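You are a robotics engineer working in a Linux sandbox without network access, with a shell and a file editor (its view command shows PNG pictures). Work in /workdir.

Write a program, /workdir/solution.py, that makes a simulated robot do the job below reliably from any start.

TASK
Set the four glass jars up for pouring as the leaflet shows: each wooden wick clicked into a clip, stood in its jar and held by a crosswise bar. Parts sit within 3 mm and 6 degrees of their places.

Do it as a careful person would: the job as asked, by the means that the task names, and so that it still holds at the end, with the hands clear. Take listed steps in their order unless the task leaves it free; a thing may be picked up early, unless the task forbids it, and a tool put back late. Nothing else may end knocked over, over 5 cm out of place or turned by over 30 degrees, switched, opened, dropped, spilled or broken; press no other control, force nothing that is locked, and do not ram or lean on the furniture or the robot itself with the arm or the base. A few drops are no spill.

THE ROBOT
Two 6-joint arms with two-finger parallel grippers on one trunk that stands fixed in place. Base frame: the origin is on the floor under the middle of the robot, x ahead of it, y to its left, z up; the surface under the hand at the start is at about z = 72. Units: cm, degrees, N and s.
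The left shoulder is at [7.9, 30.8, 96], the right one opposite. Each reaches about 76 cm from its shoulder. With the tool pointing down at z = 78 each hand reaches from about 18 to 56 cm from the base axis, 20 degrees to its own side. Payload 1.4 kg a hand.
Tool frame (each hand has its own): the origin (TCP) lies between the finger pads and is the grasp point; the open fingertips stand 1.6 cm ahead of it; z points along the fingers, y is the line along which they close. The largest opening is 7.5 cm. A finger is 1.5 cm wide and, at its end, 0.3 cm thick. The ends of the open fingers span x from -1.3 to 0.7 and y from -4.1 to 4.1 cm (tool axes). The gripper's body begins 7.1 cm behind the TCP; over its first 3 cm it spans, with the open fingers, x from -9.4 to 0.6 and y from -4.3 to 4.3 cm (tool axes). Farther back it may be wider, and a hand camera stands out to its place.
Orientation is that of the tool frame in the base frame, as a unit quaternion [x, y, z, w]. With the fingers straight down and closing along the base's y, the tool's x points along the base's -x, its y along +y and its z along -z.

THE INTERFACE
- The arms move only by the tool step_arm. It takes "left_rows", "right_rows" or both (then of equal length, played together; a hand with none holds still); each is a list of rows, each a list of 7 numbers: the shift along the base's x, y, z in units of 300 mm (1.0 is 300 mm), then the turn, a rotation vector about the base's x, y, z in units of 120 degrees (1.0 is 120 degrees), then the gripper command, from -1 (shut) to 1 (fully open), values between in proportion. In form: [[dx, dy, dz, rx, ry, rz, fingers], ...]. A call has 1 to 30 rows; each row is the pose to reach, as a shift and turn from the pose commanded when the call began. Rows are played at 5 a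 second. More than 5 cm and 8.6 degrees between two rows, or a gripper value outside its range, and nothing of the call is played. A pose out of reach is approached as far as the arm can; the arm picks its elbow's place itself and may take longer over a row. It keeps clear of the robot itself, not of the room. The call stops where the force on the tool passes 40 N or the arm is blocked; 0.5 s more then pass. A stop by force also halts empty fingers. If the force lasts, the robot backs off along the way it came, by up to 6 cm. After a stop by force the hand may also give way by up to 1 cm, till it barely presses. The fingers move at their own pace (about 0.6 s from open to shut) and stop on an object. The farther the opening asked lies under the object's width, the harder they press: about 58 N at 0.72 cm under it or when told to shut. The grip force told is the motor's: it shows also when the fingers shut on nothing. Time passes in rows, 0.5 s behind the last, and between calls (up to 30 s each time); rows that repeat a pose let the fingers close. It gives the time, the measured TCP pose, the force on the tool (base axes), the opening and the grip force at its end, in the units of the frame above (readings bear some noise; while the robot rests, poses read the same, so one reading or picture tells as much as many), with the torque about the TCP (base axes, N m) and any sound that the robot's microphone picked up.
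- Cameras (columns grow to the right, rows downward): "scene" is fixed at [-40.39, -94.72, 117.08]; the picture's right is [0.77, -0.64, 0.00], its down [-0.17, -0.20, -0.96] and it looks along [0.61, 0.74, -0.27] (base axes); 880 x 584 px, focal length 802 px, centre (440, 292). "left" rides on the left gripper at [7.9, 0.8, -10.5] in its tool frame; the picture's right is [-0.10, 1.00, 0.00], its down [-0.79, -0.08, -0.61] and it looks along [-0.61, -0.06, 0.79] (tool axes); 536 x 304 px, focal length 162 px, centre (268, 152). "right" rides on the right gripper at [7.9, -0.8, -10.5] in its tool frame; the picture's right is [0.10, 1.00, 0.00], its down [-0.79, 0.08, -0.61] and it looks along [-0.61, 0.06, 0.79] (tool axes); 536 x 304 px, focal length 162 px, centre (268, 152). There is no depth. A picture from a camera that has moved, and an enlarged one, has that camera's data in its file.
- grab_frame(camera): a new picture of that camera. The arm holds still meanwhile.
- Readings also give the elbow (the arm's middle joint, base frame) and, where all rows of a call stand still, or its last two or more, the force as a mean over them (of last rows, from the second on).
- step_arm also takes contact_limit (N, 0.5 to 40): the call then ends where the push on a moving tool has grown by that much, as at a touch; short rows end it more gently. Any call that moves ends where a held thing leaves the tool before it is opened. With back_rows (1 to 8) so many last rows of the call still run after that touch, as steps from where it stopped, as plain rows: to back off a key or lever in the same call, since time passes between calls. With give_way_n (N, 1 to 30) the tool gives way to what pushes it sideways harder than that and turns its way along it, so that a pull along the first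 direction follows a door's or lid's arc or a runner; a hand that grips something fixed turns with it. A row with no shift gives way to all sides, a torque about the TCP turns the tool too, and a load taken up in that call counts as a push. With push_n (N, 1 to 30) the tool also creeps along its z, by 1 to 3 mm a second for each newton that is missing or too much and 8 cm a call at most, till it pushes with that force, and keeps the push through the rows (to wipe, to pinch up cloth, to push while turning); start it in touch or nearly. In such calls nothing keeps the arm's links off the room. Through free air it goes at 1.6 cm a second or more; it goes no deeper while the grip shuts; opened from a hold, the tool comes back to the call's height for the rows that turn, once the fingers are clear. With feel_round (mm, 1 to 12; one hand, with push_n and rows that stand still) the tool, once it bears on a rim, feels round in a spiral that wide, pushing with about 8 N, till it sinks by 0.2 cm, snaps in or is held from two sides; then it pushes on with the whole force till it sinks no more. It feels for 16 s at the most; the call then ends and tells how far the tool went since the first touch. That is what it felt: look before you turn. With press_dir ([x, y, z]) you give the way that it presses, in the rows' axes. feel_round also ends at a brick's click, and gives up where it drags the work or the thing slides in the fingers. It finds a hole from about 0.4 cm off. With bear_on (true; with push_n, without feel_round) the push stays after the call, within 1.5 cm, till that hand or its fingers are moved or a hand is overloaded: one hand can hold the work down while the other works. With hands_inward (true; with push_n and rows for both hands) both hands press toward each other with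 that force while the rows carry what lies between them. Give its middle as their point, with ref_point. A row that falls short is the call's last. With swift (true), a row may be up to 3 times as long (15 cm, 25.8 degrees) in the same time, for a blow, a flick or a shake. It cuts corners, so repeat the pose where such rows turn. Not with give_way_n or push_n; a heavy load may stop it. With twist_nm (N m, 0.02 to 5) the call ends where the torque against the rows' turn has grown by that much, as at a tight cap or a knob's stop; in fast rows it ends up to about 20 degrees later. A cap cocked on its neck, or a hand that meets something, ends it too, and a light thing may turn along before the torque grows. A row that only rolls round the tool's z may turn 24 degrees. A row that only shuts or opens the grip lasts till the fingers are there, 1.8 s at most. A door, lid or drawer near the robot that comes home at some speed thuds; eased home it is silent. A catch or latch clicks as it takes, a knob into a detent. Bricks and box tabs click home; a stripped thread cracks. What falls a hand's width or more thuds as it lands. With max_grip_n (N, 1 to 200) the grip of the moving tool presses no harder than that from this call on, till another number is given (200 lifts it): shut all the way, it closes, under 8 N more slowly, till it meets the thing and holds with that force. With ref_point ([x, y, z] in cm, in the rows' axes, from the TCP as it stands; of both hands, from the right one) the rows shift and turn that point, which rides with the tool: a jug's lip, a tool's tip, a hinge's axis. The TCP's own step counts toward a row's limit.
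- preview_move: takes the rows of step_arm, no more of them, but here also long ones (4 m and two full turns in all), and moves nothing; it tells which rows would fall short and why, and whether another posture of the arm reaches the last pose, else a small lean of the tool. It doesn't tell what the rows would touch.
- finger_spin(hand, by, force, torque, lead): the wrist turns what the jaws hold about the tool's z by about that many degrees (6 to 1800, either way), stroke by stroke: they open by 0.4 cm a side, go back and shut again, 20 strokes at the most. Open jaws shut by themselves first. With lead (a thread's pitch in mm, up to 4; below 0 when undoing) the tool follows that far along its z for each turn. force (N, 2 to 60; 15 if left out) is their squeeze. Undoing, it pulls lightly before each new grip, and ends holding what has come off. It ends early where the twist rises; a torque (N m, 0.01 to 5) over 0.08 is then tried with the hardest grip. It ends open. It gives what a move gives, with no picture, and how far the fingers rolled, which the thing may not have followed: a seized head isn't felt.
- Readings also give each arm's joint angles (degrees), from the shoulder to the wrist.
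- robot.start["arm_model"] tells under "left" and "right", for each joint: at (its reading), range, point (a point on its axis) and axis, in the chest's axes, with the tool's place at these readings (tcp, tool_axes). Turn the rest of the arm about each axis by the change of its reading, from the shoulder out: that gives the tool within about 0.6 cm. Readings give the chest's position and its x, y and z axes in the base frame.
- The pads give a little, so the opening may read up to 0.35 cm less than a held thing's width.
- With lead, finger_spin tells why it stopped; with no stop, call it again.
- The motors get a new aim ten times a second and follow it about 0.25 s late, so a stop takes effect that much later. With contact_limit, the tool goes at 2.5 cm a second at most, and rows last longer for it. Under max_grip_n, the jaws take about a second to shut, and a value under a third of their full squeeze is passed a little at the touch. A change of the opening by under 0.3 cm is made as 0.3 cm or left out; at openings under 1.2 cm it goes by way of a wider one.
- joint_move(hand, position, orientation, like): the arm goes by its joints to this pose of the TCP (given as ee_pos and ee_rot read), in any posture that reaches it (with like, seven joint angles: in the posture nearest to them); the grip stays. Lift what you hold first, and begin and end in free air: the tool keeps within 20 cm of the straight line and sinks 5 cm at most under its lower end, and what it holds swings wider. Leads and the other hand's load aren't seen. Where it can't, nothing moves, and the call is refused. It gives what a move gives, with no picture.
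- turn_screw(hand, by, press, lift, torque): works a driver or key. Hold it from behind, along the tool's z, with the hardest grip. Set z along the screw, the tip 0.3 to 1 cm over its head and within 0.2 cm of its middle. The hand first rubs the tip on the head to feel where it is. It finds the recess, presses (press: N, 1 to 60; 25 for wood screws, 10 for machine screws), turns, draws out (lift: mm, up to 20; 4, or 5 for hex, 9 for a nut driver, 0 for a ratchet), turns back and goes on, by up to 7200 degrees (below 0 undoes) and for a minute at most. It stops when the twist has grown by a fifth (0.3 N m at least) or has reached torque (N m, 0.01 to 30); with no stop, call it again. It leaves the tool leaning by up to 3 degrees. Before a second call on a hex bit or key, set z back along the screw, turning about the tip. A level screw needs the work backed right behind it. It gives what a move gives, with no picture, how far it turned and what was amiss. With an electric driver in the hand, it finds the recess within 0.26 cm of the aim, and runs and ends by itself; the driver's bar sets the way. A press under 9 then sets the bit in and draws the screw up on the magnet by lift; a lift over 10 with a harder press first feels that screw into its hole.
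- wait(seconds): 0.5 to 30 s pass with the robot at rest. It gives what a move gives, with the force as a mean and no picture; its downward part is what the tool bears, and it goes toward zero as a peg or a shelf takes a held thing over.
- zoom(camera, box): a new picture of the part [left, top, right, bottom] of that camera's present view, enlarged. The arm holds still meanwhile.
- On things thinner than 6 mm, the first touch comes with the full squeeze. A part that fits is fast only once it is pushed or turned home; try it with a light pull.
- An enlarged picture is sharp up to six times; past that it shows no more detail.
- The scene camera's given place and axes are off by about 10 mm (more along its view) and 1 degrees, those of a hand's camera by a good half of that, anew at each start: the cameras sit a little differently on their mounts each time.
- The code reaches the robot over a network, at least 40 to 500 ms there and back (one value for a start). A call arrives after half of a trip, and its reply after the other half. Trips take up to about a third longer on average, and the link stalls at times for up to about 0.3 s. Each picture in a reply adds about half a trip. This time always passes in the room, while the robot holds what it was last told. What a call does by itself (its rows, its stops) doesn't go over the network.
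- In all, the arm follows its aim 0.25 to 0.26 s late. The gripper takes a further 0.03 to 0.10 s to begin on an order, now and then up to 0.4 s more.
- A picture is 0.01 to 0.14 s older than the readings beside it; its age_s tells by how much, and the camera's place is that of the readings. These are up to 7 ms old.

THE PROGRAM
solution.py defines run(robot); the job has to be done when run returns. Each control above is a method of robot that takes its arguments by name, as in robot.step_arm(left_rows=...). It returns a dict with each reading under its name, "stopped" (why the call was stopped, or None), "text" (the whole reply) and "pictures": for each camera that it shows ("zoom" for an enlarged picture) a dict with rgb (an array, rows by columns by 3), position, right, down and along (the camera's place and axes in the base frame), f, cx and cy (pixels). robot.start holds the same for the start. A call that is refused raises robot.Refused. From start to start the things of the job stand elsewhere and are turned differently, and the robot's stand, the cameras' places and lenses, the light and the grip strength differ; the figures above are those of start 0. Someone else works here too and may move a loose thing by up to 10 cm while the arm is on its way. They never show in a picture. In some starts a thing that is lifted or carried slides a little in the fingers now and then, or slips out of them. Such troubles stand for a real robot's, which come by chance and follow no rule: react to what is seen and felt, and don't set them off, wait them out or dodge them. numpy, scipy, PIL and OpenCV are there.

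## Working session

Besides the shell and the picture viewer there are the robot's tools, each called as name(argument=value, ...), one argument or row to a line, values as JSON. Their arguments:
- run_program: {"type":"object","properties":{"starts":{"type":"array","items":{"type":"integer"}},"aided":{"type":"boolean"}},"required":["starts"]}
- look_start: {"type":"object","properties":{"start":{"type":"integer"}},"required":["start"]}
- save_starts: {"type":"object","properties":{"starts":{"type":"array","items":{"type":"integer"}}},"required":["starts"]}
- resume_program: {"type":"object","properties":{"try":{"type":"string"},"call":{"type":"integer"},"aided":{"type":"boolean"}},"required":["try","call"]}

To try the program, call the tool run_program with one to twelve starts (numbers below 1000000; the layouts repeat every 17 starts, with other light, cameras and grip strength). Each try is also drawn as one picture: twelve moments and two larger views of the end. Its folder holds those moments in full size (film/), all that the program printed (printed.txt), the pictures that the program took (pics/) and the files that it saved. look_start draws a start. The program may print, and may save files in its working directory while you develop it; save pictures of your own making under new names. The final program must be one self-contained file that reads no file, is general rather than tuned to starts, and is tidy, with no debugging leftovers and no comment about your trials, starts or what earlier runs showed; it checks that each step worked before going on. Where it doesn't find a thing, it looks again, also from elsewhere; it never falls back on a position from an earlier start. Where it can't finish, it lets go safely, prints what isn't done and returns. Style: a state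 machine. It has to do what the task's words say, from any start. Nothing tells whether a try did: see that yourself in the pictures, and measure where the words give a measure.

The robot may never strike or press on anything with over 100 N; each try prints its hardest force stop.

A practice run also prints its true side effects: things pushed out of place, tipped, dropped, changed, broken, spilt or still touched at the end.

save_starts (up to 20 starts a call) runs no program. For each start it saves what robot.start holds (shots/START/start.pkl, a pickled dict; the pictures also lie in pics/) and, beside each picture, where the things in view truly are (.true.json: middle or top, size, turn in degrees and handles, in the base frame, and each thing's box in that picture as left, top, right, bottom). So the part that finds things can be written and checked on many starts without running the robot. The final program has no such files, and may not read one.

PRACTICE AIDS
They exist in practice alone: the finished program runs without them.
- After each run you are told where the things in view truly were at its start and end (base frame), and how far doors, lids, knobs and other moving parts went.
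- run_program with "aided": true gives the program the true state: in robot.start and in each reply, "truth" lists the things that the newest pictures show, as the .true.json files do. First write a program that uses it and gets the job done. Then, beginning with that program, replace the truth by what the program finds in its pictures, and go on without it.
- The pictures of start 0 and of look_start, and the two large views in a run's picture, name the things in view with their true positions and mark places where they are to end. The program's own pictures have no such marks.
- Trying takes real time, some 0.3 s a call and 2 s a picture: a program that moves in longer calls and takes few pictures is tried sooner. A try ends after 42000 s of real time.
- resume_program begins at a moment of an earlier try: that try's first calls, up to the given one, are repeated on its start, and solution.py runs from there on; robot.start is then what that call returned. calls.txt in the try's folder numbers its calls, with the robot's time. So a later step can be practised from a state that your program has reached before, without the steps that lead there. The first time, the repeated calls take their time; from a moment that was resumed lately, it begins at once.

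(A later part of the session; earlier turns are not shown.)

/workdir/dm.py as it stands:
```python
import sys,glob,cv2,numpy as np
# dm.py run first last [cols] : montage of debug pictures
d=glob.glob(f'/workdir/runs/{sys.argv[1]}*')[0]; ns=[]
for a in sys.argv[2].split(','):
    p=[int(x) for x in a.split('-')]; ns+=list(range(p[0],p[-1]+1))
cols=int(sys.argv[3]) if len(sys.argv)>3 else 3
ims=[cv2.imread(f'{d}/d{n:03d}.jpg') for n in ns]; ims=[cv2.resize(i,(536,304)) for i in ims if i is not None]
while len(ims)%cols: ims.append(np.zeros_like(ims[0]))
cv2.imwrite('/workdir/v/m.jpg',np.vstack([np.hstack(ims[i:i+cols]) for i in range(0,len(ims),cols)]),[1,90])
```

View /workdir/v/m.jpg

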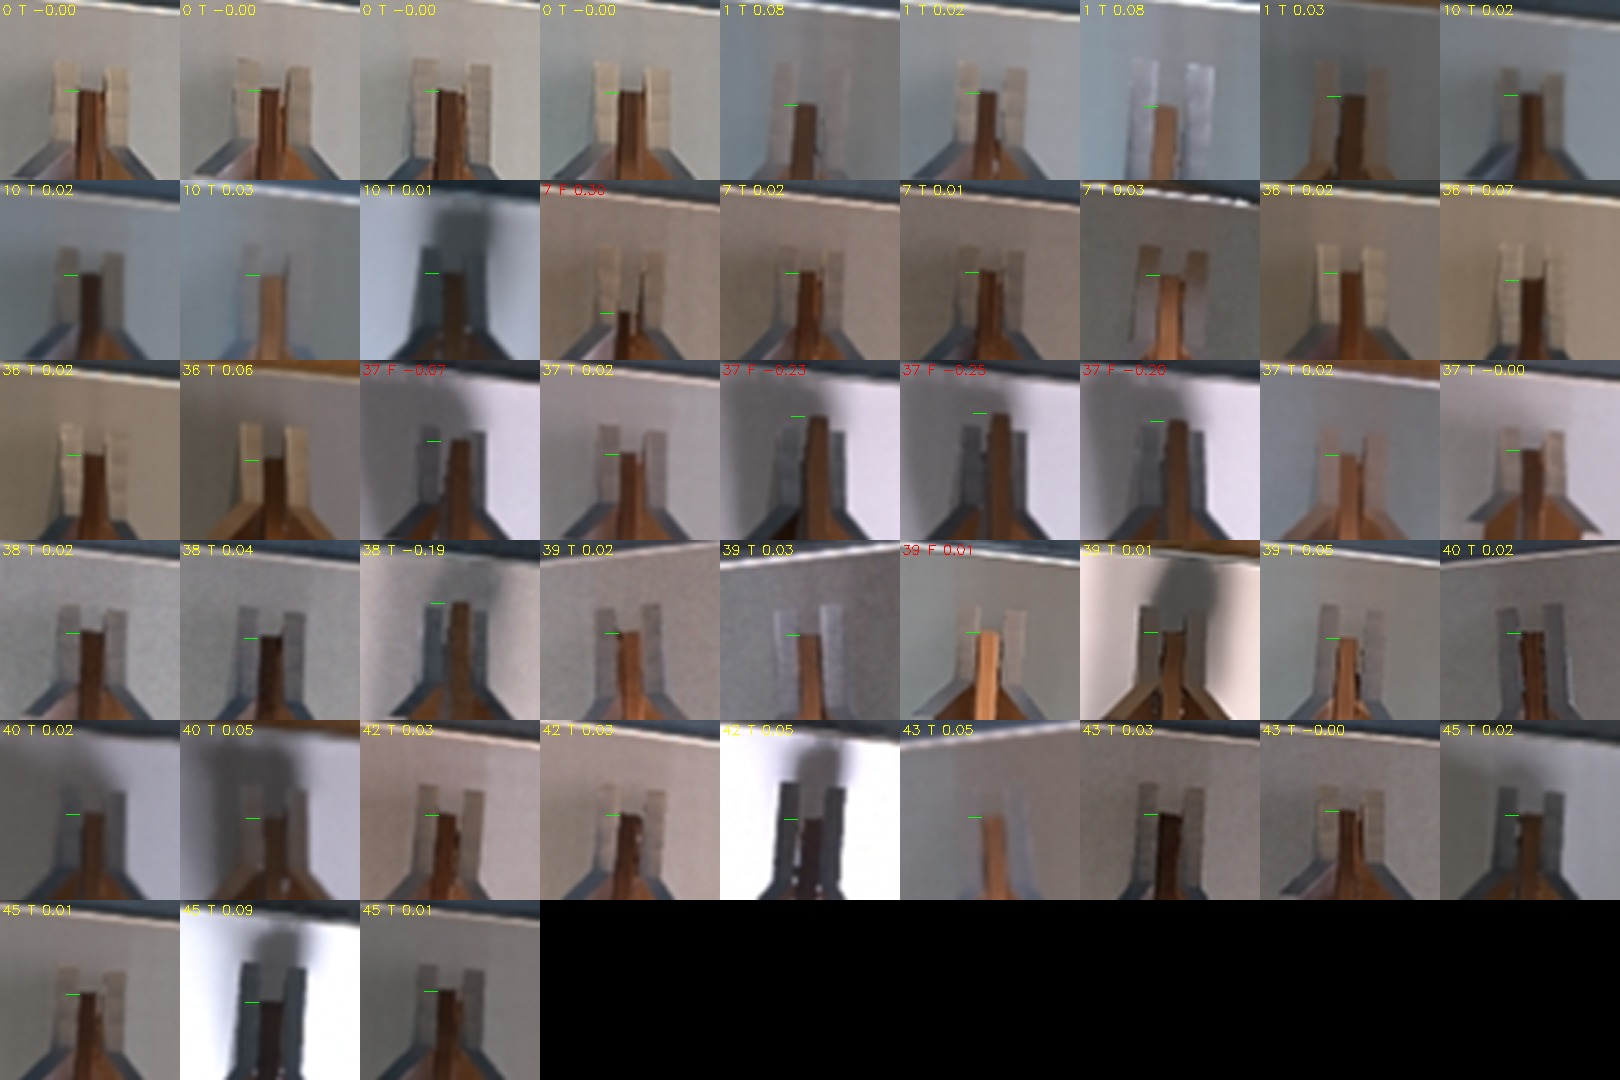

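```bash
cd /workdir && sed -n '1020,1150p' runs/024_start39/dbg.txt | grep -v "flatten" | cut -c1-190
```

```text
[336 c652] travel right [ 28.   -32.41  98.     0.     0.     0.  ] height 92.89 q [ -6.   0. 105.  76.  88.  -6.]
[336 c653]   miss [-0.1  -0.77  0.08 -0.15  0.26  0.29] [-1. -1.  1.  1.  1. -1.] [-0.01 -0.09  0.24] [-3.3  1.  -0.5]
[336 c653] travel left [ 35.39 -18.09  78.59  -3.49 -32.66  -6.09] height 78.59 q [ 63.  64.  53.  42. 118.  52.]
[336 c654]   miss [ 0.01 -0.01  0.01  0.21 -0.32  0.22] [ 1.  1. -1.  1.  1.  1.] [-0.13  0.   -0.05] [-4.9  9.5 -0.2]
[337 c655] anchor left mat 0.75 228 [-0.14 -0.03  0.02 -0.25  0.09 -0.15] fix [-0.16  0.35 -0.45  1.07  0.98 -0.25]
[338 c656] find bar 0.71 160 [ 0.02  0.02 -0.   -0.04  0.03 -0.09] at [ 35.92 -18.12  72.    -0.04   0.05 173.81]
[338 c657]   miss [ 0.08 -0.44  0.11 -0.08  0.17 -0.29] [-1.  1.  1. -1.  1. -1.] [ 0.04 -0.11  0.39] [-4.   9.9  0.2]
[339 c658] find bar 0.76 167 [ 0.09 -0.03 -0.   -0.06  0.02  0.04] at [ 36.01 -18.16  72.    -0.11   0.06 173.85]
[339 c658] steer 0.1 [-0.05 -0.08]
[339 c658] grasp error [-0.05 -0.08  0.39 -0.07 -0.36 -0.29]
[339 c660]   miss [-0.    0.85 -0.08  0.11 -0.04 -0.1 ] [ 0. -1. -1.  1.  0.  0.] [-0.14  0.25 -0.78] [-1.1  0.3 -1.7]
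[339 c660] == deliver 953.2
[340 c661] load bar 0.76 83 [ 0.06  0.01 -0.02  0.25 -0.22 -0.79] in hand [0.17 0.01 0.39 0.22 0.16 0.8 ] width 2.11
[340 c661] seating 0.01
[340 c661] == install 953.2
[340 c661] travel left [ 48.42  20.7   87.98  -0.36 -32.99  -0.03] height 88.12 q [ 14.  19. 110.  16.  97.  12.]
[340 c662] REPLY step_arm None ['left hand out of reach, approached as far as the arm can: row 4 (row 4: the arm would meet the other arm; short by 1.5 cm and 0.0 degrees)'] ['left hand out 
[340 c662]   miss [ 49.12  43.77 -58.97  28.59  21.13  39.67] [-1. -1.  1. -1. -1. -1.] [-12.98 -38.77  -7.34] [-0.4  1.2 -4. ]
[341 c663] anchor left jig 0.48 52 [ 0.23  0.86 -0.24  0.17 -0.07 -0.53] fix [-0.3   0.32 -0.43  0.85  0.75 -0.33]
[341 c663] TROUBLE the jig is not seen where it was
[341 c663] == recover 955.3
[341 c664] REPLY step_arm None ['left hand out of reach, approached as far as the arm can: row 1 (row 1: the arm would meet the other arm; short by 4.0 cm and 1.0 degrees)'] ['left hand out 
[341 c665] REPLY step_arm None ['left hand out of reach, approached as far as the arm can: row 1 (row 1: the arm would meet the other arm; short by 1.7 cm and 1.0 degrees)'] ['left hand out 
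[341 c665]   miss [ 0.    1.49  6.21 -7.73  0.   -0.01] [ 0. -1. -1.  1.  0.  0.] [ 0.   -0.02 -3.97] [-0.7  1.1 -3.5]
[342 c666] load bar 0.77 84 [0.   0.   0.   0.   0.   0.01] in hand [0.17 0.01 0.38 0.22 0.16 0.8 ] width 2.11
[342 c666] == relocate 958.1
[342 c666] travel left [41.42 25.   93.84  0.   -9.95  0.  ] height 80.64 q [ 8. 19. 89. 60. 91.  8.]
[342 c667]   miss [ 0.15  0.18  5.3  -5.95 -0.89  1.03] [-1.  1. -1.  1. -1. -1.] [-0.09 -0.42 -2.4 ] [-1.6  0.7 -1.4]
[343 c668] anchor left jig 0.78 296 [ 0.45 -0.46  0.5  -0.2  -0.3  -0.04] fix [-0.3   0.32 -0.43  0.85  0.75 -0.33]
[343 c668] == resume 964.4
[343 c668] == deliver 964.4
[344 c669] load bar 0.69 84 [-0.07  0.    0.07 -0.34  0.14  0.11] in hand [0.22 0.02 0.31 0.53 0.3  0.63] width 2.11
[344 c669] seating 0.01
[344 c669] == install 964.4
[344 c669] travel left [ 48.5   20.68  87.94  -0.05 -33.11  -0.24] height 87.94 q [ 14.  19. 111.  15.  97.  12.]
[344 c670]   miss [ 0.12  2.29  2.92 -5.59 -0.69  0.69] [ 1.  1.  1. -1.  1.  1.] [-0.02 -0.35 -2.32] [ 2.1 -0.6 -1.4]
[345 c671] anchor left jig 0.77 200 [-0.11 -0.03 -0.22 -0.59  0.01 -0.11] fix [ 0.15 -0.14  0.07  0.52  0.59 -0.33]
[346 c672] find clipped wick 0.62 277 [-0.02  0.02 -0.   -0.12 -0.31 -0.57] at [48.94 15.2  73.55  0.03 -0.11 -1.08]
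[346 c672] RESULT clipped wick 3 [0.01 0.   0.  ] 0.11 -0.07 True
[346 c672] travel left [ 48.4   15.18  86.44  -0.05 -33.11  -0.24] height 88.4 q [ 22.  23. 107.  16. 102.  18.]
[346 c673]   miss [ 0.34  1.93  3.08 -5.64 -0.13  0.43] [ 1.  1.  1. -1.  1.  1.] [-0.12 -0.31 -2.18] [-0.3 -0.3 -0.8]
[347 c674] anchor left jig 0.79 152 [-0.03  0.09  0.05 -0.05  0.56 -0.32] fix [ 0.03 -0.17 -0.16  0.41  0.06 -0.09]
[348 c675] load bar 0.72 84 [ 0.04  0.   -0.02  0.37 -0.05  0.16] in hand [0.2  0.02 0.35 0.14 0.25 0.72] width 2.11
[348 c676]   miss [ 0.09  1.28  1.66 -5.07 -0.27 -0.02] [-1. -1. -1.  1.  1. -1.] [ 0.6  -0.4  -0.98] [ 3.8 -0.7  1.4]
[349 c677] anchor left jig 0.78 135 [-0.05 -0.1   0.01 -0.07  0.04 -0.16] fix [ 0.01 -0.08 -0.11  0.88 -0.34 -0.22]
[349 c677] steer 0.83 [ 0.63 -0.54]
[349 c678]   trim [ 0.63 -0.54] [-0.33  1.83] [-0.15  0.38  1.55 -3.75 -0.04  0.02] -1.13
[349 c679]   trim [ 1.08 -0.61] [-0.2   2.95] [-0.01  0.65  1.24 -2.68  0.02  0.  ] -0.93
[349 c680]   trim [ 1.19 -0.64] [-0.19  3.25] [-0.02  0.76  1.01 -1.96 -0.01  0.05] -0.73
[349 c681]   trim [ 1.12 -0.61] [-0.18  3.07] [-0.12  0.48  0.8  -1.8   0.02  0.02] -0.53
[350 c682] anchor left jig 0.8 132 [ 0.03 -0.17  0.02  0.19 -0.47  0.22] fix [-0.05 -0.18 -0.11  0.88 -0.51 -0.3 ]
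[350 c682] steer 1.44 [ 1.26 -0.69]
[350 c683]   trim [ 1.26 -0.69] [-0.22  3.47] [ 0.03  0.19  0.55 -1.24  0.02 -0.02] -0.33
[350 c684]   trim [ 1.32 -0.73] [-0.23  3.67] [ 0.04  0.27  0.16 -0.67  0.09  0.04] -0.13
[350 c685]   trim [ 1.4  -0.77] [-0.24  3.88] [-0.05  0.21  0.42 -1.   -0.02 -0.02] 0.07
[350 c686]   trim [ 1.46 -0.76] [-0.2   4.04] [-0.07  0.08  0.05 -0.24 -0.07 -0.03] 0.27
[351 c687] anchor left jig 0.8 129 [ 0.01  0.02  0.04 -0.14 -0.2   0.05] fix [-0.02 -0.35 -0.08  0.5  -0.1  -0.36]
[351 c687] steer 1.69 [ 1.53 -0.73]
[351 c688]   trim [ 1.53 -0.73] [-0.14  4.17] [ 0.    0.07  0.04 -0.27 -0.01  0.04] 0.47
[351 c689]   trim [ 1.58 -0.76] [-0.15  4.32] [ 0.02  0.01  0.08 -0.19 -0.02 -0.03] 0.68
[351 c690]   trim [ 1.59 -0.79] [-0.18  4.37] [-0.03  0.02  0.12 -0.31  0.01  0.02] 0.88
[351 c691]   trim [ 1.63 -0.78] [-0.15  4.48] [-0.02  0.06  0.05 -0.2   0.   -0.01] 1.08
[352 c692] anchor left jig 0.79 129 [-0.01  0.02  0.03 -0.04 -0.07 -0.03] fix [-0.01 -0.33 -0.04  0.28 -0.11 -0.28]
[352 c692] steer 1.82 [ 1.66 -0.75]
[352 c693]   trim [ 1.66 -0.75] [-0.11  4.51] [ 0.02  0.02  0.09 -0.21  0.01 -0.  ] 1.28
[352 c694]   trim [ 1.67 -0.77] [-0.12  4.56] [-0.    0.02  0.02 -0.11  0.01 -0.01] 1.48
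[352 c695]   trim [ 1.69 -0.77] [-0.11  4.62] [ 0.09  0.02  0.07 -0.2  -0.02  0.03] 1.68
[352 c696]   trim [ 1.69 -0.86] [-0.21  4.7 ] [ 0.02  0.06  0.01 -0.19 -0.03 -0.03] 1.88
[353 c697] anchor left jig 0.79 126 [ 0.03  0.09  0.01 -0.14 -0.01  0.05] fix [-0.02 -0.32 -0.02  0.2  -0.13 -0.29]
[353 c697] steer 1.94 [ 1.76 -0.81]
[353 c698]   miss [ 0.07  0.88  2.18 -6.33 -0.09 -0.16] [-1. -1. -1.  1.  0. -1.] [ 0.72 -0.37 -0.68] [-4.6  2.2  0.6]
[354 c699] anchor left jig 0.81 148 [-0.    0.05 -0.09  0.07  0.38 -0.18] fix [ 0.   -0.22 -0.01  0.17 -0.19 -0.17]
[354 c699] steer 1.03 [ 0.95 -0.42]
[354 c700]   trim [ 0.95 -0.42] [-0.04  3.  ] [ 0.06  0.42  0.32 -1.71  0.1   0.08] 2.08
[354 c701]   trim [ 1.33 -0.59] [-0.06  4.32] [ 0.05  0.05  0.04 -0.12  0.06  0.02] 2.28
[354 c702]   trim [ 1.34 -0.62] [-0.09  4.38] [ 0.01  0.01  0.02 -0.1   0.01 -0.  ] 2.48
[354 c703]   trim [ 1.36 -0.63] [-0.09  4.45] [-0.02  0.    0.01 -0.11 -0.02 -0.  ] 2.68
[355 c704] anchor left jig 0.76 143 [ 0.04  0.04  0.08  0.04 -0.17  0.14] fix [ 0.   -0.17 -0.1   0.53 -0.36 -0.27]
[355 c704] steer 1.52 [ 1.41 -0.57]
[355 c705]   trim [ 1.41 -0.57] [-0.    4.54] [ 0.03 -0.01  0.08 -0.21 -0.06  0.  ] 2.88
[355 c706]   trim [ 1.43 -0.62] [-0.05  4.64] [ 0.01  0.01  0.01 -0.1   0.01 -0.  ] 3.08
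[355 c707]   trim [ 1.45 -0.63] [-0.05  4.73] [-0.    0.01  0.12 -0.26  0.04  0.  ] 3.28
[355 c708]   trim [ 1.48 -0.63] [-0.    4.82] [ 0.01  0.01  0.02 -0.08 -0.   -0.  ] 3.48
[356 c709] anchor left jig 0.78 137 [ 0.02  0.02  0.01 -0.03 -0.1   0.04] fix [ 0.04 -0.13 -0.02  0.39 -0.2  -0.22]
[356 c709] steer 1.63 [ 1.51 -0.62]
[356 c710]   trim [ 1.51 -0.62] [-0.   4.9] [-0.03 -0.02  0.04 -0.06 -0.05  0.03] 3.68
[356 c711]   trim [ 1.51 -0.62] [-0.    4.91] [-0.01  0.01  0.01 -0.08  0.   -0.01] 3.88
[356 c712]   trim [ 1.54 -0.62] [-0.    4.97] [ 0.01  0.01  0.02 -0.08 -0.   -0.  ] 4.08
[356 c713]   trim [ 1.55 -0.63] [-0.    5.02] [-0.03  0.02 -0.03 -0.05 -0.02 -0.  ] 4.28
[357 c714] anchor left jig 0.77 135 [-0.02 -0.02 -0.02  0.01  0.03 -0.07] fix [ 0.06 -0.11 -0.01  0.29 -0.17 -0.2 ]
[357 c714] steer 1.7 [ 1.57 -0.65]
[357 c715]   trim [ 1.57 -0.65] [-0.    5.11] [ 0.03  0.01  0.02 -0.07 -0.    0.01] 4.49
[357 c716]   trim [ 1.58 -0.68] [-0.05  5.16] [ 0.   -0.02  0.07 -0.13  0.01 -0.01] 4.69
[357 c717]   trim [ 1.59 -0.67] [-0.04  5.19] [-0.07  0.01  0.01 -0.08 -0.01  0.02] 4.89
[357 c718]   trim [ 1.62 -0.64] [0.   5.26] [ 0.03  0.04  0.   -0.1   0.04  0.06] 5.09
[358 c719] anchor left jig 0.79 133 [-0.02 -0.01  0.01 -0.03 -0.01 -0.05] fix [ 0.04 -0.14 -0.02  0.31 -0.21 -0.25]
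[358 c719] steer 1.76 [ 1.62 -0.67]
[358 c720] entered [ 2.63 -1.12  0.15 -2.88 -7.36 -0.26]
[358 c721]   miss [ 0.06  0.84  0.85 -7.69  0.67  0.53] [-1. -1. -1.  1.  1.  1.] [ 2.03 -0.7   0.39] [-1.8  1.2  2.9]
[359 c722] anchor left jig 0.75 116 [ 0.01 -0.03 -0.05  0.12 -0.21  0.33] fix [ 0.02 -0.14 -0.01  0.28 -0.26 -0.27]
[360 c723] load bar 0.47 96 [-0.3   0.   -0.02 -0.69  5.07  0.86] in hand [ 0.44  0.02  0.16 -0.05  5.29 -0.51] width 2.11
[360 c723] seated [ 1.99 -0.8   0.15 -2.53 -0.92  2.05] [-1.8  1.2  2.9]
[360 c726]   miss [-0.03  1.62  2.35 -6.11 -0.07  0.05] [ 0. -1. -1.  1.  0.  0.] [ 0.45 -0.18 -1.29] [ 0.2  0.2 -0.9]
[360 c726] == inspect 1054.1
[360 c726] travel left [ 51.8   19.45  86.68  -2.68 -40.91   4.64] height 85.18 q [ 14.  22. 115.  -2.  97.  13.]
[360 c727]   miss [-0.12  1.46  2.27 -4.41 -0.08  0.61] [-1. -1.  1.  1. -1. -1.] [-0.07  0.05 -1.43] [-1.1  0.6  0.2]
[361 c728] anchor left jig 0.75 78 [ 0.11 -0.08 -0.11 -0.26  1.12 -0.51] fix [ 0.04 -0.17 -0.06  0.17  0.1  -0.14]
[362 c729] find bar 0.29 169 [ 0.32 -0.23  0.01  0.61 -1.52  4.31] at [  52.17   13.8    79.59   -2.62   -5.07 -174.64]
[362 c729] RESULT bar 3 [ 2.93 -1.17  0.45] 4.87 2.1 False
[362 c729] TROUBLE the bar does not sit right
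[362 c729] == recover 1055.9
[362 c732]   miss [-0.1   1.65  1.37 -5.65  0.01 -0.01] [ 0. -1. -1.  1.  0.  0.] [ 0.76 -0.1  -0.63] [1.7 0.1 1.2]
[362 c732] == resume 1061.8
[362 c732] == choose 1061.8
[362 c732] chosen 3 left bar 3.58 [  51.86   14.02   79.58   -3.55   -3.32 -178.91] lean 20.0
[362 c732] == fetch 1061.8
[362 c732] travel left [ 51.4   14.18  86.7   -2.96 -22.68   2.44] height 86.37 q [19. 36. 84. 36. 95. 20.]
[362 c733]   miss [-0.08  0.11  3.23 -5.68 -0.69  0.11] [ 1.  1. -1.  1. -1.  1.] [ 0.49 -0.32 -1.15] [-0.9  1.1 -1.4]
[363 c734] anchor left jig 0.7 109 [-0.14  0.02  0.1   0.68 -0.43  0.12] fix [ 0.15 -0.25 -0.18  1.19 -0.62 -0.11]
[364 c735] find bar 0.42 162 [ 1.33  1.92  0.25  2.92 -0.84 -2.74] at [ 53.19  15.95  79.82  -0.81  -4.05 178.17]
[364 c735] TROUBLE a bar is not where it was
[364 c735] == recover 1064.4
[364 c738]   miss [-0.06 -0.29  2.72 -5.21 -0.1  -0.01] [ 0. -1. -1.  1.  0.  0.] [ 0.63 -0.19 -0.52] [ 2.4 -1.4  0.4]
[364 c738] == resume 1070.9
[364 c738] == search 1070.9
[364 c738] travel left [ 46.7   10.97  89.51   0.   -19.6    0.  ] height 86.48 q [26. 32. 83. 46. 98. 25.]
[364 c739]   miss [ 0.16 -1.01  4.25 -5.9  -0.34 -0.14] [ 1. -1. -1.  1.  1.  1.] [ 0.27 -0.37 -0.94] [-2.7  1.9 -1. ]
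[365 c740] anchor left jig 0.75 207 [-0.15  0.11  0.11 -0.09 -0.31 -0.07] fix [ 0.01 -0.23 -0.07  0.98  0.14 -0.35]
```

```bash
cd /workdir && sed -n '500,570p;905,950p' runs/024_start40/dbg.txt | grep -v "flatten\|  miss\|  trim" | cut -c1-170; grep -n "== \|chosen\|RESULT\|relaying\|seating" runs/024_start40/dbg.txt | awk -F: '$1>1500' | cut -c1-120 | head -70
```

```text
[163 c308] slit grounded [-0.23 -0.01  0.2 ]
[164 c310] find clip 0.66 178 [-0.06  0.01  0.19  0.4   0.16  0.48] at [46.04 -7.53 72.99  0.65  0.5  51.06]
[164 c310] steer 0.2 [0.18 0.1 ]
[165 c312] find clip 0.68 167 [-0.02 -0.04 -0.02 -0.1   0.11  0.05] at [46.02 -7.57 72.97  0.55  0.61 51.11]
[165 c312] steer 0.04 [-0.04 -0.02]
[166 c314] find clip 0.7 157 [ 0.01 -0.04  0.02  0.03 -0.02 -0.1 ] at [46.04 -7.6  72.99  0.59  0.59 51.01]
[166 c314] funnel [0.1  0.06 1.04]
[167 c315] find clip 0.72 157 [ 0.    0.   -0.   -0.01  0.02  0.  ] at [46.04 -7.6  72.99  0.58  0.61 51.01]
[167 c315] steer 0.23 [-0.14 -0.18]
[168 c317] find clip 0.71 160 [-0.11  0.12  0.01  0.08  0.    1.57] at [45.93 -7.48 72.99  0.64  0.63 52.59]
[168 c317] steer 0.0 [0. 0.]
[169 c319] find clip 0.78 122 [-0.09  0.08 -0.11 -0.29  0.06 -0.56] at [45.84 -7.4  72.88  0.36  0.69 52.02]
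[169 c319] slit [-0.18 -0.    0.14]
[169 c319] slit grounded [-0.23 -0.    0.2 ]
[169 c319] TROUBLE the wick did not click
[169 c319] == recover 365.4
[170 c322] load wick 0.61 99 [-0.05 -0.11  0.47  0.14 -0.25  0.2 ] in hand [ 0.33 -0.09 -0.46 -0.06 -0.69 -0.27] width 0.0
[170 c322] == resume 369.2
[170 c322] == deliver 369.2
[171 c323] load wick 0.62 99 [ 0.02  0.04  0.    0.07 -0.   -0.03] in hand [ 0.3  -0.08 -0.44 -0.08 -0.75 -0.22] width 0.0
[172 c324] clip on wick 0.17 [-0.03 -0.04 -0.32  0.32  0.28  0.09]
[173 c325] load wick 0.6 99 [ 0.01  0.02 -0.    0.   -0.03  0.  ] in hand [ 0.28 -0.08 -0.43 -0.07 -0.77 -0.24] width 0.0
[173 c325] == click 369.2
[173 c325] travel right [ 48.02 -11.31  86.37   1.18 -26.19   2.45] height 87.59 q [ 27.  31.  94.  30. 103.  21.]
[174 c327] anchor right mat 0.6 170 [ 0.29  0.43 -0.01  0.28 -0.14  0.12] fix [ 0.12 -0.01 -0.11  0.91 -1.81  1.3 ]
[175 c328] find clip 0.69 210 [ 0.74 -0.21 -0.95  0.63 -0.14  0.46] at [ 48.2  -11.62  73.27   0.9    1.68   3.19]
[176 c329] load wick 0.54 99 [ 0.   -0.02 -0.01 -0.1   0.05 -0.02] in hand [ 0.29 -0.1  -0.42  0.03 -0.72 -0.27] width 0.0
[177 c331] find clip 0.65 176 [ 0.16  0.03 -0.24 -0.27 -0.72 -0.07] at [ 48.36 -11.59  73.03   0.62   0.96   3.11]
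[177 c331] steer 0.33 [-0.29  0.14]
[178 c333] find clip 0.66 179 [ 0.01 -0.06 -0.03  0.08  0.02 -0.08] at [ 48.37 -11.65  73.     0.7    0.98   3.04]
[178 c333] steer 0.1 [-0.03  0.1 ]
[179 c335] find clip 0.74 159 [ 0.01  0.09  0.01 -0.08 -0.14  1.02] at [ 48.37 -11.56  73.01   0.6    0.85   4.05]
[179 c335] funnel [ 0.03 -0.03  1.01]
[180 c336] find clip 0.71 162 [ 0.    0.   -0.    0.02 -0.01 -0.03] at [ 48.38 -11.56  73.     0.62   0.85   4.03]
[180 c336] steer 0.28 [-0.28 -0.02]
[181 c339] find clip 0.7 168 [ 0.01  0.01  0.02  0.02 -0.02 -0.26] at [ 48.39 -11.55  73.02   0.65   0.82   3.77]
[181 c339] steer 0.03 [-0.03 -0.  ]
[182 c341] find clip 0.7 133 [ 0.03 -0.04 -0.22 -0.39 -0.67 -0.27] at [ 48.42 -11.59  72.8    0.26   0.15   3.5 ]
[182 c341] slit [-0.01 -0.07  0.58]
[182 c341] slit grounded [ 0.31 -0.05  0.2 ]
[182 c342] REPLY step_arm None ['heard: snap'] ["right joints allow a turn about the tool's z of", 'heard']
[183 c343] find clip 0.17 181 [ 0.16 -0.47 -0.   -0.32 -0.16  0.42] at [ 48.58 -12.06  72.8   -0.05  -0.01   3.92]
[183 c343] TROUBLE a clip is not where it was
[183 c343] == recover 389.5
[297 c530] chosen 3 right wick 7.43 [ 54.75 -16.68  72.8    0.     0.     2.73] lean 20.0
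[297 c530] == pull 625.2
[297 c530] travel right [ 54.75 -16.68  85.5    0.93 -19.57   2.73] height 85.5 q [16. 47. 66. 47. 95. 11.]
[298 c532] anchor right mat 0.65 163 [ 0.47  0.62  0.01  0.48  0.18 -0.13] fix [ 0.14  0.06 -0.16  0.26 -0.8   1.12]
[299 c534] anchor right mat 0.62 169 [-0.05  0.16 -0.02 -0.02 -0.04  0.13] fix [ 0.61  0.68 -0.14  0.34 -1.23  1.42]
[300 c536] anchor right mat 0.63 167 [0.03 0.01 0.04 0.03 0.02 0.04] fix [ 0.56  0.84 -0.16  0.3  -1.24  1.28]
[301 c537] anchor right mat 0.63 167 [ 0.01 -0.    0.01 -0.02  0.02 -0.01] fix [ 0.59  0.85 -0.12  0.3  -1.29  1.26]
[301 c537] steer 0.15 [0.1  0.11]
[302 c539] anchor right mat 0.64 167 [-0.03  0.   -0.   -0.06 -0.   -0.02] fix [ 0.6   0.84 -0.11  0.33 -1.28  1.26]
[302 c539] steer 0.07 [-0.04  0.06]
[302 c539] grasp error [-0.01  0.03  0.23  0.25  0.22 -0.14]
[303 c542] anchor right mat 0.64 166 [ 0.01 -0.   -0.04 -0.03 -0.   -0.01] fix [ 0.57  0.85 -0.12  0.34 -1.21  1.27]
[303 c542] == deliver 645.3
[304 c543] load wick 0.63 101 [ 0.84  0.09 -0.77 -0.   -0.17  0.48] in hand [-0.5   0.05  1.23 -0.15 -0.37 -0.46] width 0.0
[305 c544] clip on wick 0.21 [-0.15 -0.02 -0.24 -0.22  0.5   0.53]
[306 c545] load wick 0.71 101 [ 0.02  0.   -0.   -0.03 -0.08  0.04] in hand [-0.52  0.05  1.24 -0.13 -0.45 -0.5 ] width 0.0
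[306 c545] == click 645.3
[306 c545] travel right [ 45.02 -24.62  85.39  18.46  -5.18  74.16] height 88.39 q [  5.  26. 100.  46.  73. -69.]
[307 c547] anchor right mat 0.51 239 [ 0.67 -0.82  0.05  1.16  1.55  0.86] fix [ 0.59  0.85 -0.16  0.35 -1.18  1.27]
[307 c547] TROUBLE the mat is not seen where it was
[307 c547] == recover 651.2
[308 c550] load wick 0.58 110 [ 0.02  0.29 -0.96 -0.07  0.14 -0.14] in hand [-0.48  0.1   2.24 -0.19 -0.35 -0.33] width 0.0
[308 c550] == relocate 655.3
[308 c550] travel right [36.93 -4.49 95.23  0.   -9.95  0.  ] height 89.22 q [38. 27. 76. 69. 97. 37.]
[309 c552] anchor right mat 0.63 244 [-0.83 -1.23 -0.08 -0.11 -1.11  0.13] fix [ 0.59  0.85 -0.16  0.35 -1.18  1.27]
[309 c552] == resume 660.6
[309 c552] == deliver 660.6
[310 c553] load wick 0.69 110 [-0.03 -0.03 -0.   -0.23  0.04 -0.14] in hand [-0.44  0.07  2.23  0.06 -0.31 -0.23] width 0.0
[311 c554] clip on wick 0.23 [-0.03 -0.02 -0.26 -0.29  0.21  1.42]
[312 c555] load wick 0.69 110 [-0.   -0.    0.    0.02 -0.05 -0.02] in hand [-0.44  0.07  2.23  0.05 -0.36 -0.21] width 0.0
[312 c555] == click 660.6
[312 c555] travel right [ 44.99 -24.9   86.36  18.59  -5.03  74.47] height 86.36 q [  6.  28.  95.  50.  72. -68.]
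[313 c557] anchor right mat 0.5 238 [ 0.93  0.41  0.41  0.48  1.28 -0.14] fix [-0.24 -0.39 -0.24 -0.49 -0.44  1.03]
[313 c557] TROUBLE the mat is not seen where it was
[313 c557] == recover 666.5
[314 c560] load wick 0.65 110 [-0.03  0.03  0.01  0.16  0.14  0.16] in hand [-0.46  0.1   2.23 -0.17 -0.48 -0.3 ] width 0.0
1503:[481 c884] == resume 1062.6
1504:[481 c884] == choose 1062.6
1505:[481 c884] chosen 3 left bar 3.3 [ 37.41 -19.61  72.01   0.06  -6.79 160.5 ] lean 35.0
1506:[481 c884] == fetch 1062.6
1523:[485 c894] == deliver 1085.1
1525:[486 c895] seating 0.07
1526:[486 c895] == install 1085.1
1532:[488 c898] RESULT clipped wick 3 [ 0.1  -0.02  0.  ] 0.38 -0.62 True
1557:[496 c918] == inspect 1115.6
1563:[498 c921] RESULT bar 3 [-0.05 -0.04  0.  ] 0.22 -0.25 True
1566:[499 c922] RESULT clipped wick 3 [-0.04 -0.09  0.  ] 0.36 0.21 True
1567:[499 c922] == choose 1117.6
1568:[499 c922] == review 1117.6
1574:[501 c925] RESULT clipped wick 0 [0.13 0.07 0.  ] 0.49 -0.44 False
1577:[502 c926] RESULT clipped wick 1 [-0.02  0.02  0.  ] 0.61 -0.32 True
1580:[503 c927] RESULT clipped wick 2 [-0.03 -0.1   0.  ] 0.67 -0.07 True
1583:[504 c928] RESULT clipped wick 3 [-0.01 -0.09  0.  ] 0.66 0.21 True
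1586:[505 c929] RESULT bar 0 [-0.09 -0.02 -0.  ] 0.05 -0.29 True
1589:[506 c930] RESULT bar 1 [-0.04 -0.06 -0.  ] 0.17 -0.06 True
1592:[507 c931] RESULT bar 2 [ 0.05 -0.18 -0.  ] 0.18 0.14 True
1595:[508 c932] RESULT bar 3 [ 0.   -0.07  0.  ] 0.18 0.43 True
1601:[510 c935] RESULT clipped wick 0 [0.13 0.07 0.  ] 0.49 -0.44 False
1602:[510 c935] == choose 1125.9
1603:[510 c935] chosen 0 left bar 2.28 [35.48 35.9  79.13 -0.02  0.04 31.44] lean 3.0
1604:[510 c935] == fetch 1125.9
1619:[514 c944] == deliver 1138.5
1621:[515 c945] seating inf
1622:[515 c945] relaying 8.06
1623:[515 c945] == set_down 1138.5
1638:[521 c957] == choose 1162.6
1639:[521 c957] chosen 0 left clipped wick 0.61 [35.7  35.99 73.55  0.47  0.16 31.29] lean 3.0
1640:[521 c957] == fetch 1162.6
1655:[525 c966] == deliver 1176.7
1659:[528 c969] seating 0.03
1660:[528 c969] == install 1176.7
1692:[539 c994] == inspect 1205.0
1698:[541 c997] RESULT clipped wick 0 [-0.01 -0.07  0.  ] 0.43 -0.68 True
1699:[541 c997] == choose 1207.0
1700:[541 c997] chosen 0 left bar 2.02 [38.94 -0.7  72.8  -0.04 -0.07  2.62] lean 12.0
1701:[541 c997] == fetch 1207.0
1716:[545 c1006] == deliver 1220.9
1718:[546 c1007] seating 0.43
1719:[546 c1007] == install 1220.9
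1725:[548 c1010] RESULT clipped wick 0 [-0.05 -0.04  0.  ] 0.53 -0.41 True
1746:[555 c1027] == inspect 1247.8
1752:[557 c1030] RESULT bar 0 [ 0.   -0.11 -0.  ] 0.31 -0.43 True
1755:[558 c1031] RESULT clipped wick 0 [-0.03 -0.05  0.  ] 0.61 -0.87 True
1756:[558 c1031] == choose 1249.8
1757:[558 c1031] == review 1249.8
1763:[560 c1034] RESULT clipped wick 1 [-0.03  0.02  0.  ] 0.73 -0.46 True
1766:[561 c1035] RESULT clipped wick 2 [-0.04 -0.13  0.  ] 0.73 0.02 True
1769:[562 c1036] RESULT clipped wick 3 [-0.03 -0.14  0.  ] 0.84 0.48 True
1772:[563 c1037] RESULT bar 1 [-0.04 -0.06 -0.  ] 0.14 -0.05 True
1775:[564 c1038] RESULT bar 2 [ 0.05 -0.19  0.  ] 0.15 0.25 True
1778:[565 c1039] RESULT bar 3 [-0.01 -0.11  0.  ] 0.1 0.52 True
1781:[566 c1040] RESULT clipped wick 0 [-0.03 -0.05  0.  ] 0.61 -0.87 False
1784:[567 c1041] RESULT bar 0 [-0.03 -0.11 -0.  ] 0.04 -0.56 True
1790:[569 c1044] RESULT clipped wick 0 [-0.03 -0.05  0.  ] 0.61 -0.87 False
1791:[569 c1044] == choose 1257.7
1792:[569 c1044] chosen 0 left bar 2.28 [35.54 35.81 79.13  0.02 -0.03 31.17] lean 3.0
1793:[569 c1044] == fetch 1257.7
1808:[573 c1053] == deliver 1270.0
1810:[574 c1054] seating inf
1811:[574 c1054] relaying 8.06
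1812:[574 c1054] == set_down 1270.0
1827:[580 c1066] == choose 1293.7
1828:[580 c1066] chosen 0 left clipped wick 0.61 [35.54 35.87 73.55 -0.03  0.61 30.86] lean 3.0
1829:[580 c1066] == fetch 1293.7
1844:[584 c1075] == deliver 1307.6
1848:[587 c1078] seating 0.03
```

```bash
cd /workdir && python3 dm.py 024_start40 304,308,310,307,313,353,500,501,510 3; grep "load wick\|load clipped" runs/024_start40/dbg.txt | awk '{print $1,$4,$5,$6}' >/dev/null; grep "load wick\|load clipped" runs/024_start40/dbg.txt | sed 's/\] load/ /; s/ \[.*in hand//' | tr -s ' ' | awk 'NR>20 && NR<75' | cut -c1-90
```

```text
[208 c381 clipped wick 0.76 244 [-0.05 0.01 0. 0.26 -0.17 0.4 ] width 0.03
[210 c385 clipped wick 0.77 244 [-0.02 0.01 -0.08 0.24 -0.04 0.3 ] width 0.03
[215 c395 clipped wick 0.72 244 [-0.03 0.02 -0.08 0.17 -0.01 0.33] width 0.03
[224 c418 wick 0.63 101 [ 0.08 -0.05 0.31 0.17 0.13 -0.29] width 0.03
[226 c420 wick 0.64 101 [ 0.07 -0.05 0.32 0.16 0.06 -0.3 ] width 0.03
[229 c424 wick 0.67 101 [ 0.05 -0.03 0.32 -0.03 0.01 -0.19] width 0.03
[241 c454 clipped wick 0.63 249 [ 0.1 -0.02 0.34 -0.23 0.2 -0.28] width 0.03
[243 c456 clipped wick 0.62 249 [ 0.1 -0.02 0.3 -0.22 0.23 -0.3 ] width 0.03
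[245 c459 clipped wick 0.67 249 [ 0.15 -0.03 0.22 -0.1 0.36 -0.27] width 0.03
[248 c464 clipped wick 0.7 249 [ 0.15 -0.04 0.19 -0.07 0.37 -0.21] width 0.03
[254 c479 clipped wick 0.79 254 [ 0.13 0.06 0.06 0.06 -0.22 0.35] width 0.0
[256 c481 clipped wick 0.79 254 [ 0.13 0.06 0.04 0.08 -0.25 0.39] width 0.0
[258 c484 clipped wick 0.72 252 [ 0.18 0.06 -0.06 0.08 -0.09 0.3 ] width 0.0
[263 c493 clipped wick 0.72 251 [ 0.16 0.07 -0.05 -0.02 -0.14 0.36] width 0.0
[304 c543 wick 0.63 101 [-0.5 0.05 1.23 -0.15 -0.37 -0.46] width 0.0
[306 c545 wick 0.71 101 [-0.52 0.05 1.24 -0.13 -0.45 -0.5 ] width 0.0
[308 c550 wick 0.58 110 [-0.48 0.1 2.24 -0.19 -0.35 -0.33] width 0.0
[310 c553 wick 0.69 110 [-0.44 0.07 2.23 0.06 -0.31 -0.23] width 0.0
[312 c555 wick 0.69 110 [-0.44 0.07 2.23 0.05 -0.36 -0.21] width 0.0
[314 c560 wick 0.65 110 [-0.46 0.1 2.23 -0.17 -0.48 -0.3 ] width 0.0
[316 c563 wick 0.7 110 [-0.44 0.08 2.23 -0. -0.47 -0.18] width 0.0
[318 c565 wick 0.7 110 [-0.43 0.08 2.23 -0.02 -0.52 -0.14] width 0.0
[321 c569 wick 0.56 110 [-0.42 0.09 2.22 -0.15 -0.5 -0.21] width 0.0
[354 c635 wick 0.5 104 [-0.01 0. 0.79 -0.14 -0.48 -0.25] width 0.0
[355 c636 wick 0.49 104 [-0.01 0. 0.79 -0.14 -0.47 -0.26] width 0.0
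[357 c638 wick 0.49 104 [-0.01 -0. 0.8 -0.13 -0.43 -0.28] width 0.0
[359 c643 wick 0.57 104 [-0.07 0.01 0.81 -0.23 -0.6 -0.42] width 0.0
[361 c646 wick 0.64 104 [-0.05 0. 0.81 -0.05 -0.51 -0.02] width 0.0
[363 c648 wick 0.66 104 [-0.04 0.01 0.8 0.02 -0.49 0.09] width 0.0
[365 c653 wick 0.58 104 [-0.08 0.01 0.81 -0.21 -0.59 -0.42] width 0.0
[367 c656 wick 0.65 104 [-0.06 -0.01 0.82 -0.03 -0.53 -0.23] width 0.0
[369 c658 wick 0.64 104 [-0.05 -0. 0.82 -0.05 -0.49 -0.17] width 0.0
[371 c663 wick 0.58 104 [-0.09 0.01 0.83 -0.2 -0.57 -0.42] width 0.0
[373 c666 wick 0.65 104 [-0.04 -0.01 0.83 0.02 -0.43 -0.2 ] width 0.0
[375 c668 wick 0.63 104 [-0.03 -0.01 0.83 0.05 -0.41 -0.15] width 0.0
[378 c672 wick 0.5 104 [-0.03 0.01 0.84 -0.14 -0.39 -0.28] width 0.0
[396 c715 clipped wick 0.58 249 [ 0.1 -0.03 0.23 0.05 -0.57 -0.34] width 0.0
[398 c717 clipped wick 0.59 249 [ 0.11 -0.03 0.2 0.01 -0.65 -0.36] width 0.0
[400 c720 clipped wick 0.66 251 [ 0.11 -0.03 0.22 -0.29 -0.6 -0.51] width 0.0
[403 c725 clipped wick 0.63 250 [ 0.12 -0.02 0.22 -0.26 -0.62 -0.39] width 0.0
[410 c742 clipped wick 0.76 249 [ 0.05 0.03 -0.11 0.16 0.13 0.38] width 0.0
[412 c744 clipped wick 0.77 249 [ 0.07 0.04 -0.15 0.13 0.2 0.38] width 0.0
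[414 c748 clipped wick 0.73 246 [ 0.09 0.04 -0.24 0.17 0.34 0.28] width 0.0
[419 c759 clipped wick 0.73 246 [ 0.08 0.04 -0.24 0.08 0.38 0.28] width 0.0
[526 c967 clipped wick 0.8 240 [ 0.01 -0.01 -0.09 0.31 0.08 0.44] width 0.03
[528 c969 clipped wick 0.78 240 [ 0.03 -0. -0.13 0.31 0.21 0.43] width 0.03
[530 c972 clipped wick 0.79 239 [ 0.06 -0. -0.18 0.32 0.37 0.42] width 0.03
[535 c982 clipped wick 0.7 239 [ 0.04 -0. -0.16 0.28 0.42 0.4 ] width 0.03
[539 c991 clipped wick 0.68 239 [ 0.02 -0. -0.1 0.27 0.49 0.39] width 0.03
[585 c1076 clipped wick 0.81 240 [-0.02 -0.01 -0.03 0.33 -0.06 0.42] width 0.03
[587 c1078 clipped wick 0.78 240 [-0. -0. -0.07 0.3 0.08 0.49] width 0.03
[589 c1081 clipped wick 0.79 240 [ 0.03 -0. -0.12 0.34 0.26 0.44] width 0.03
[594 c1091 clipped wick 0.69 239 [ 0.01 -0. -0.11 0.29 0.26 0.41] width 0.03
[640 c1177 clipped wick 0.78 243 [ 0.09 -0.01 0.02 0.34 0.15 0.38] width 0.03
```

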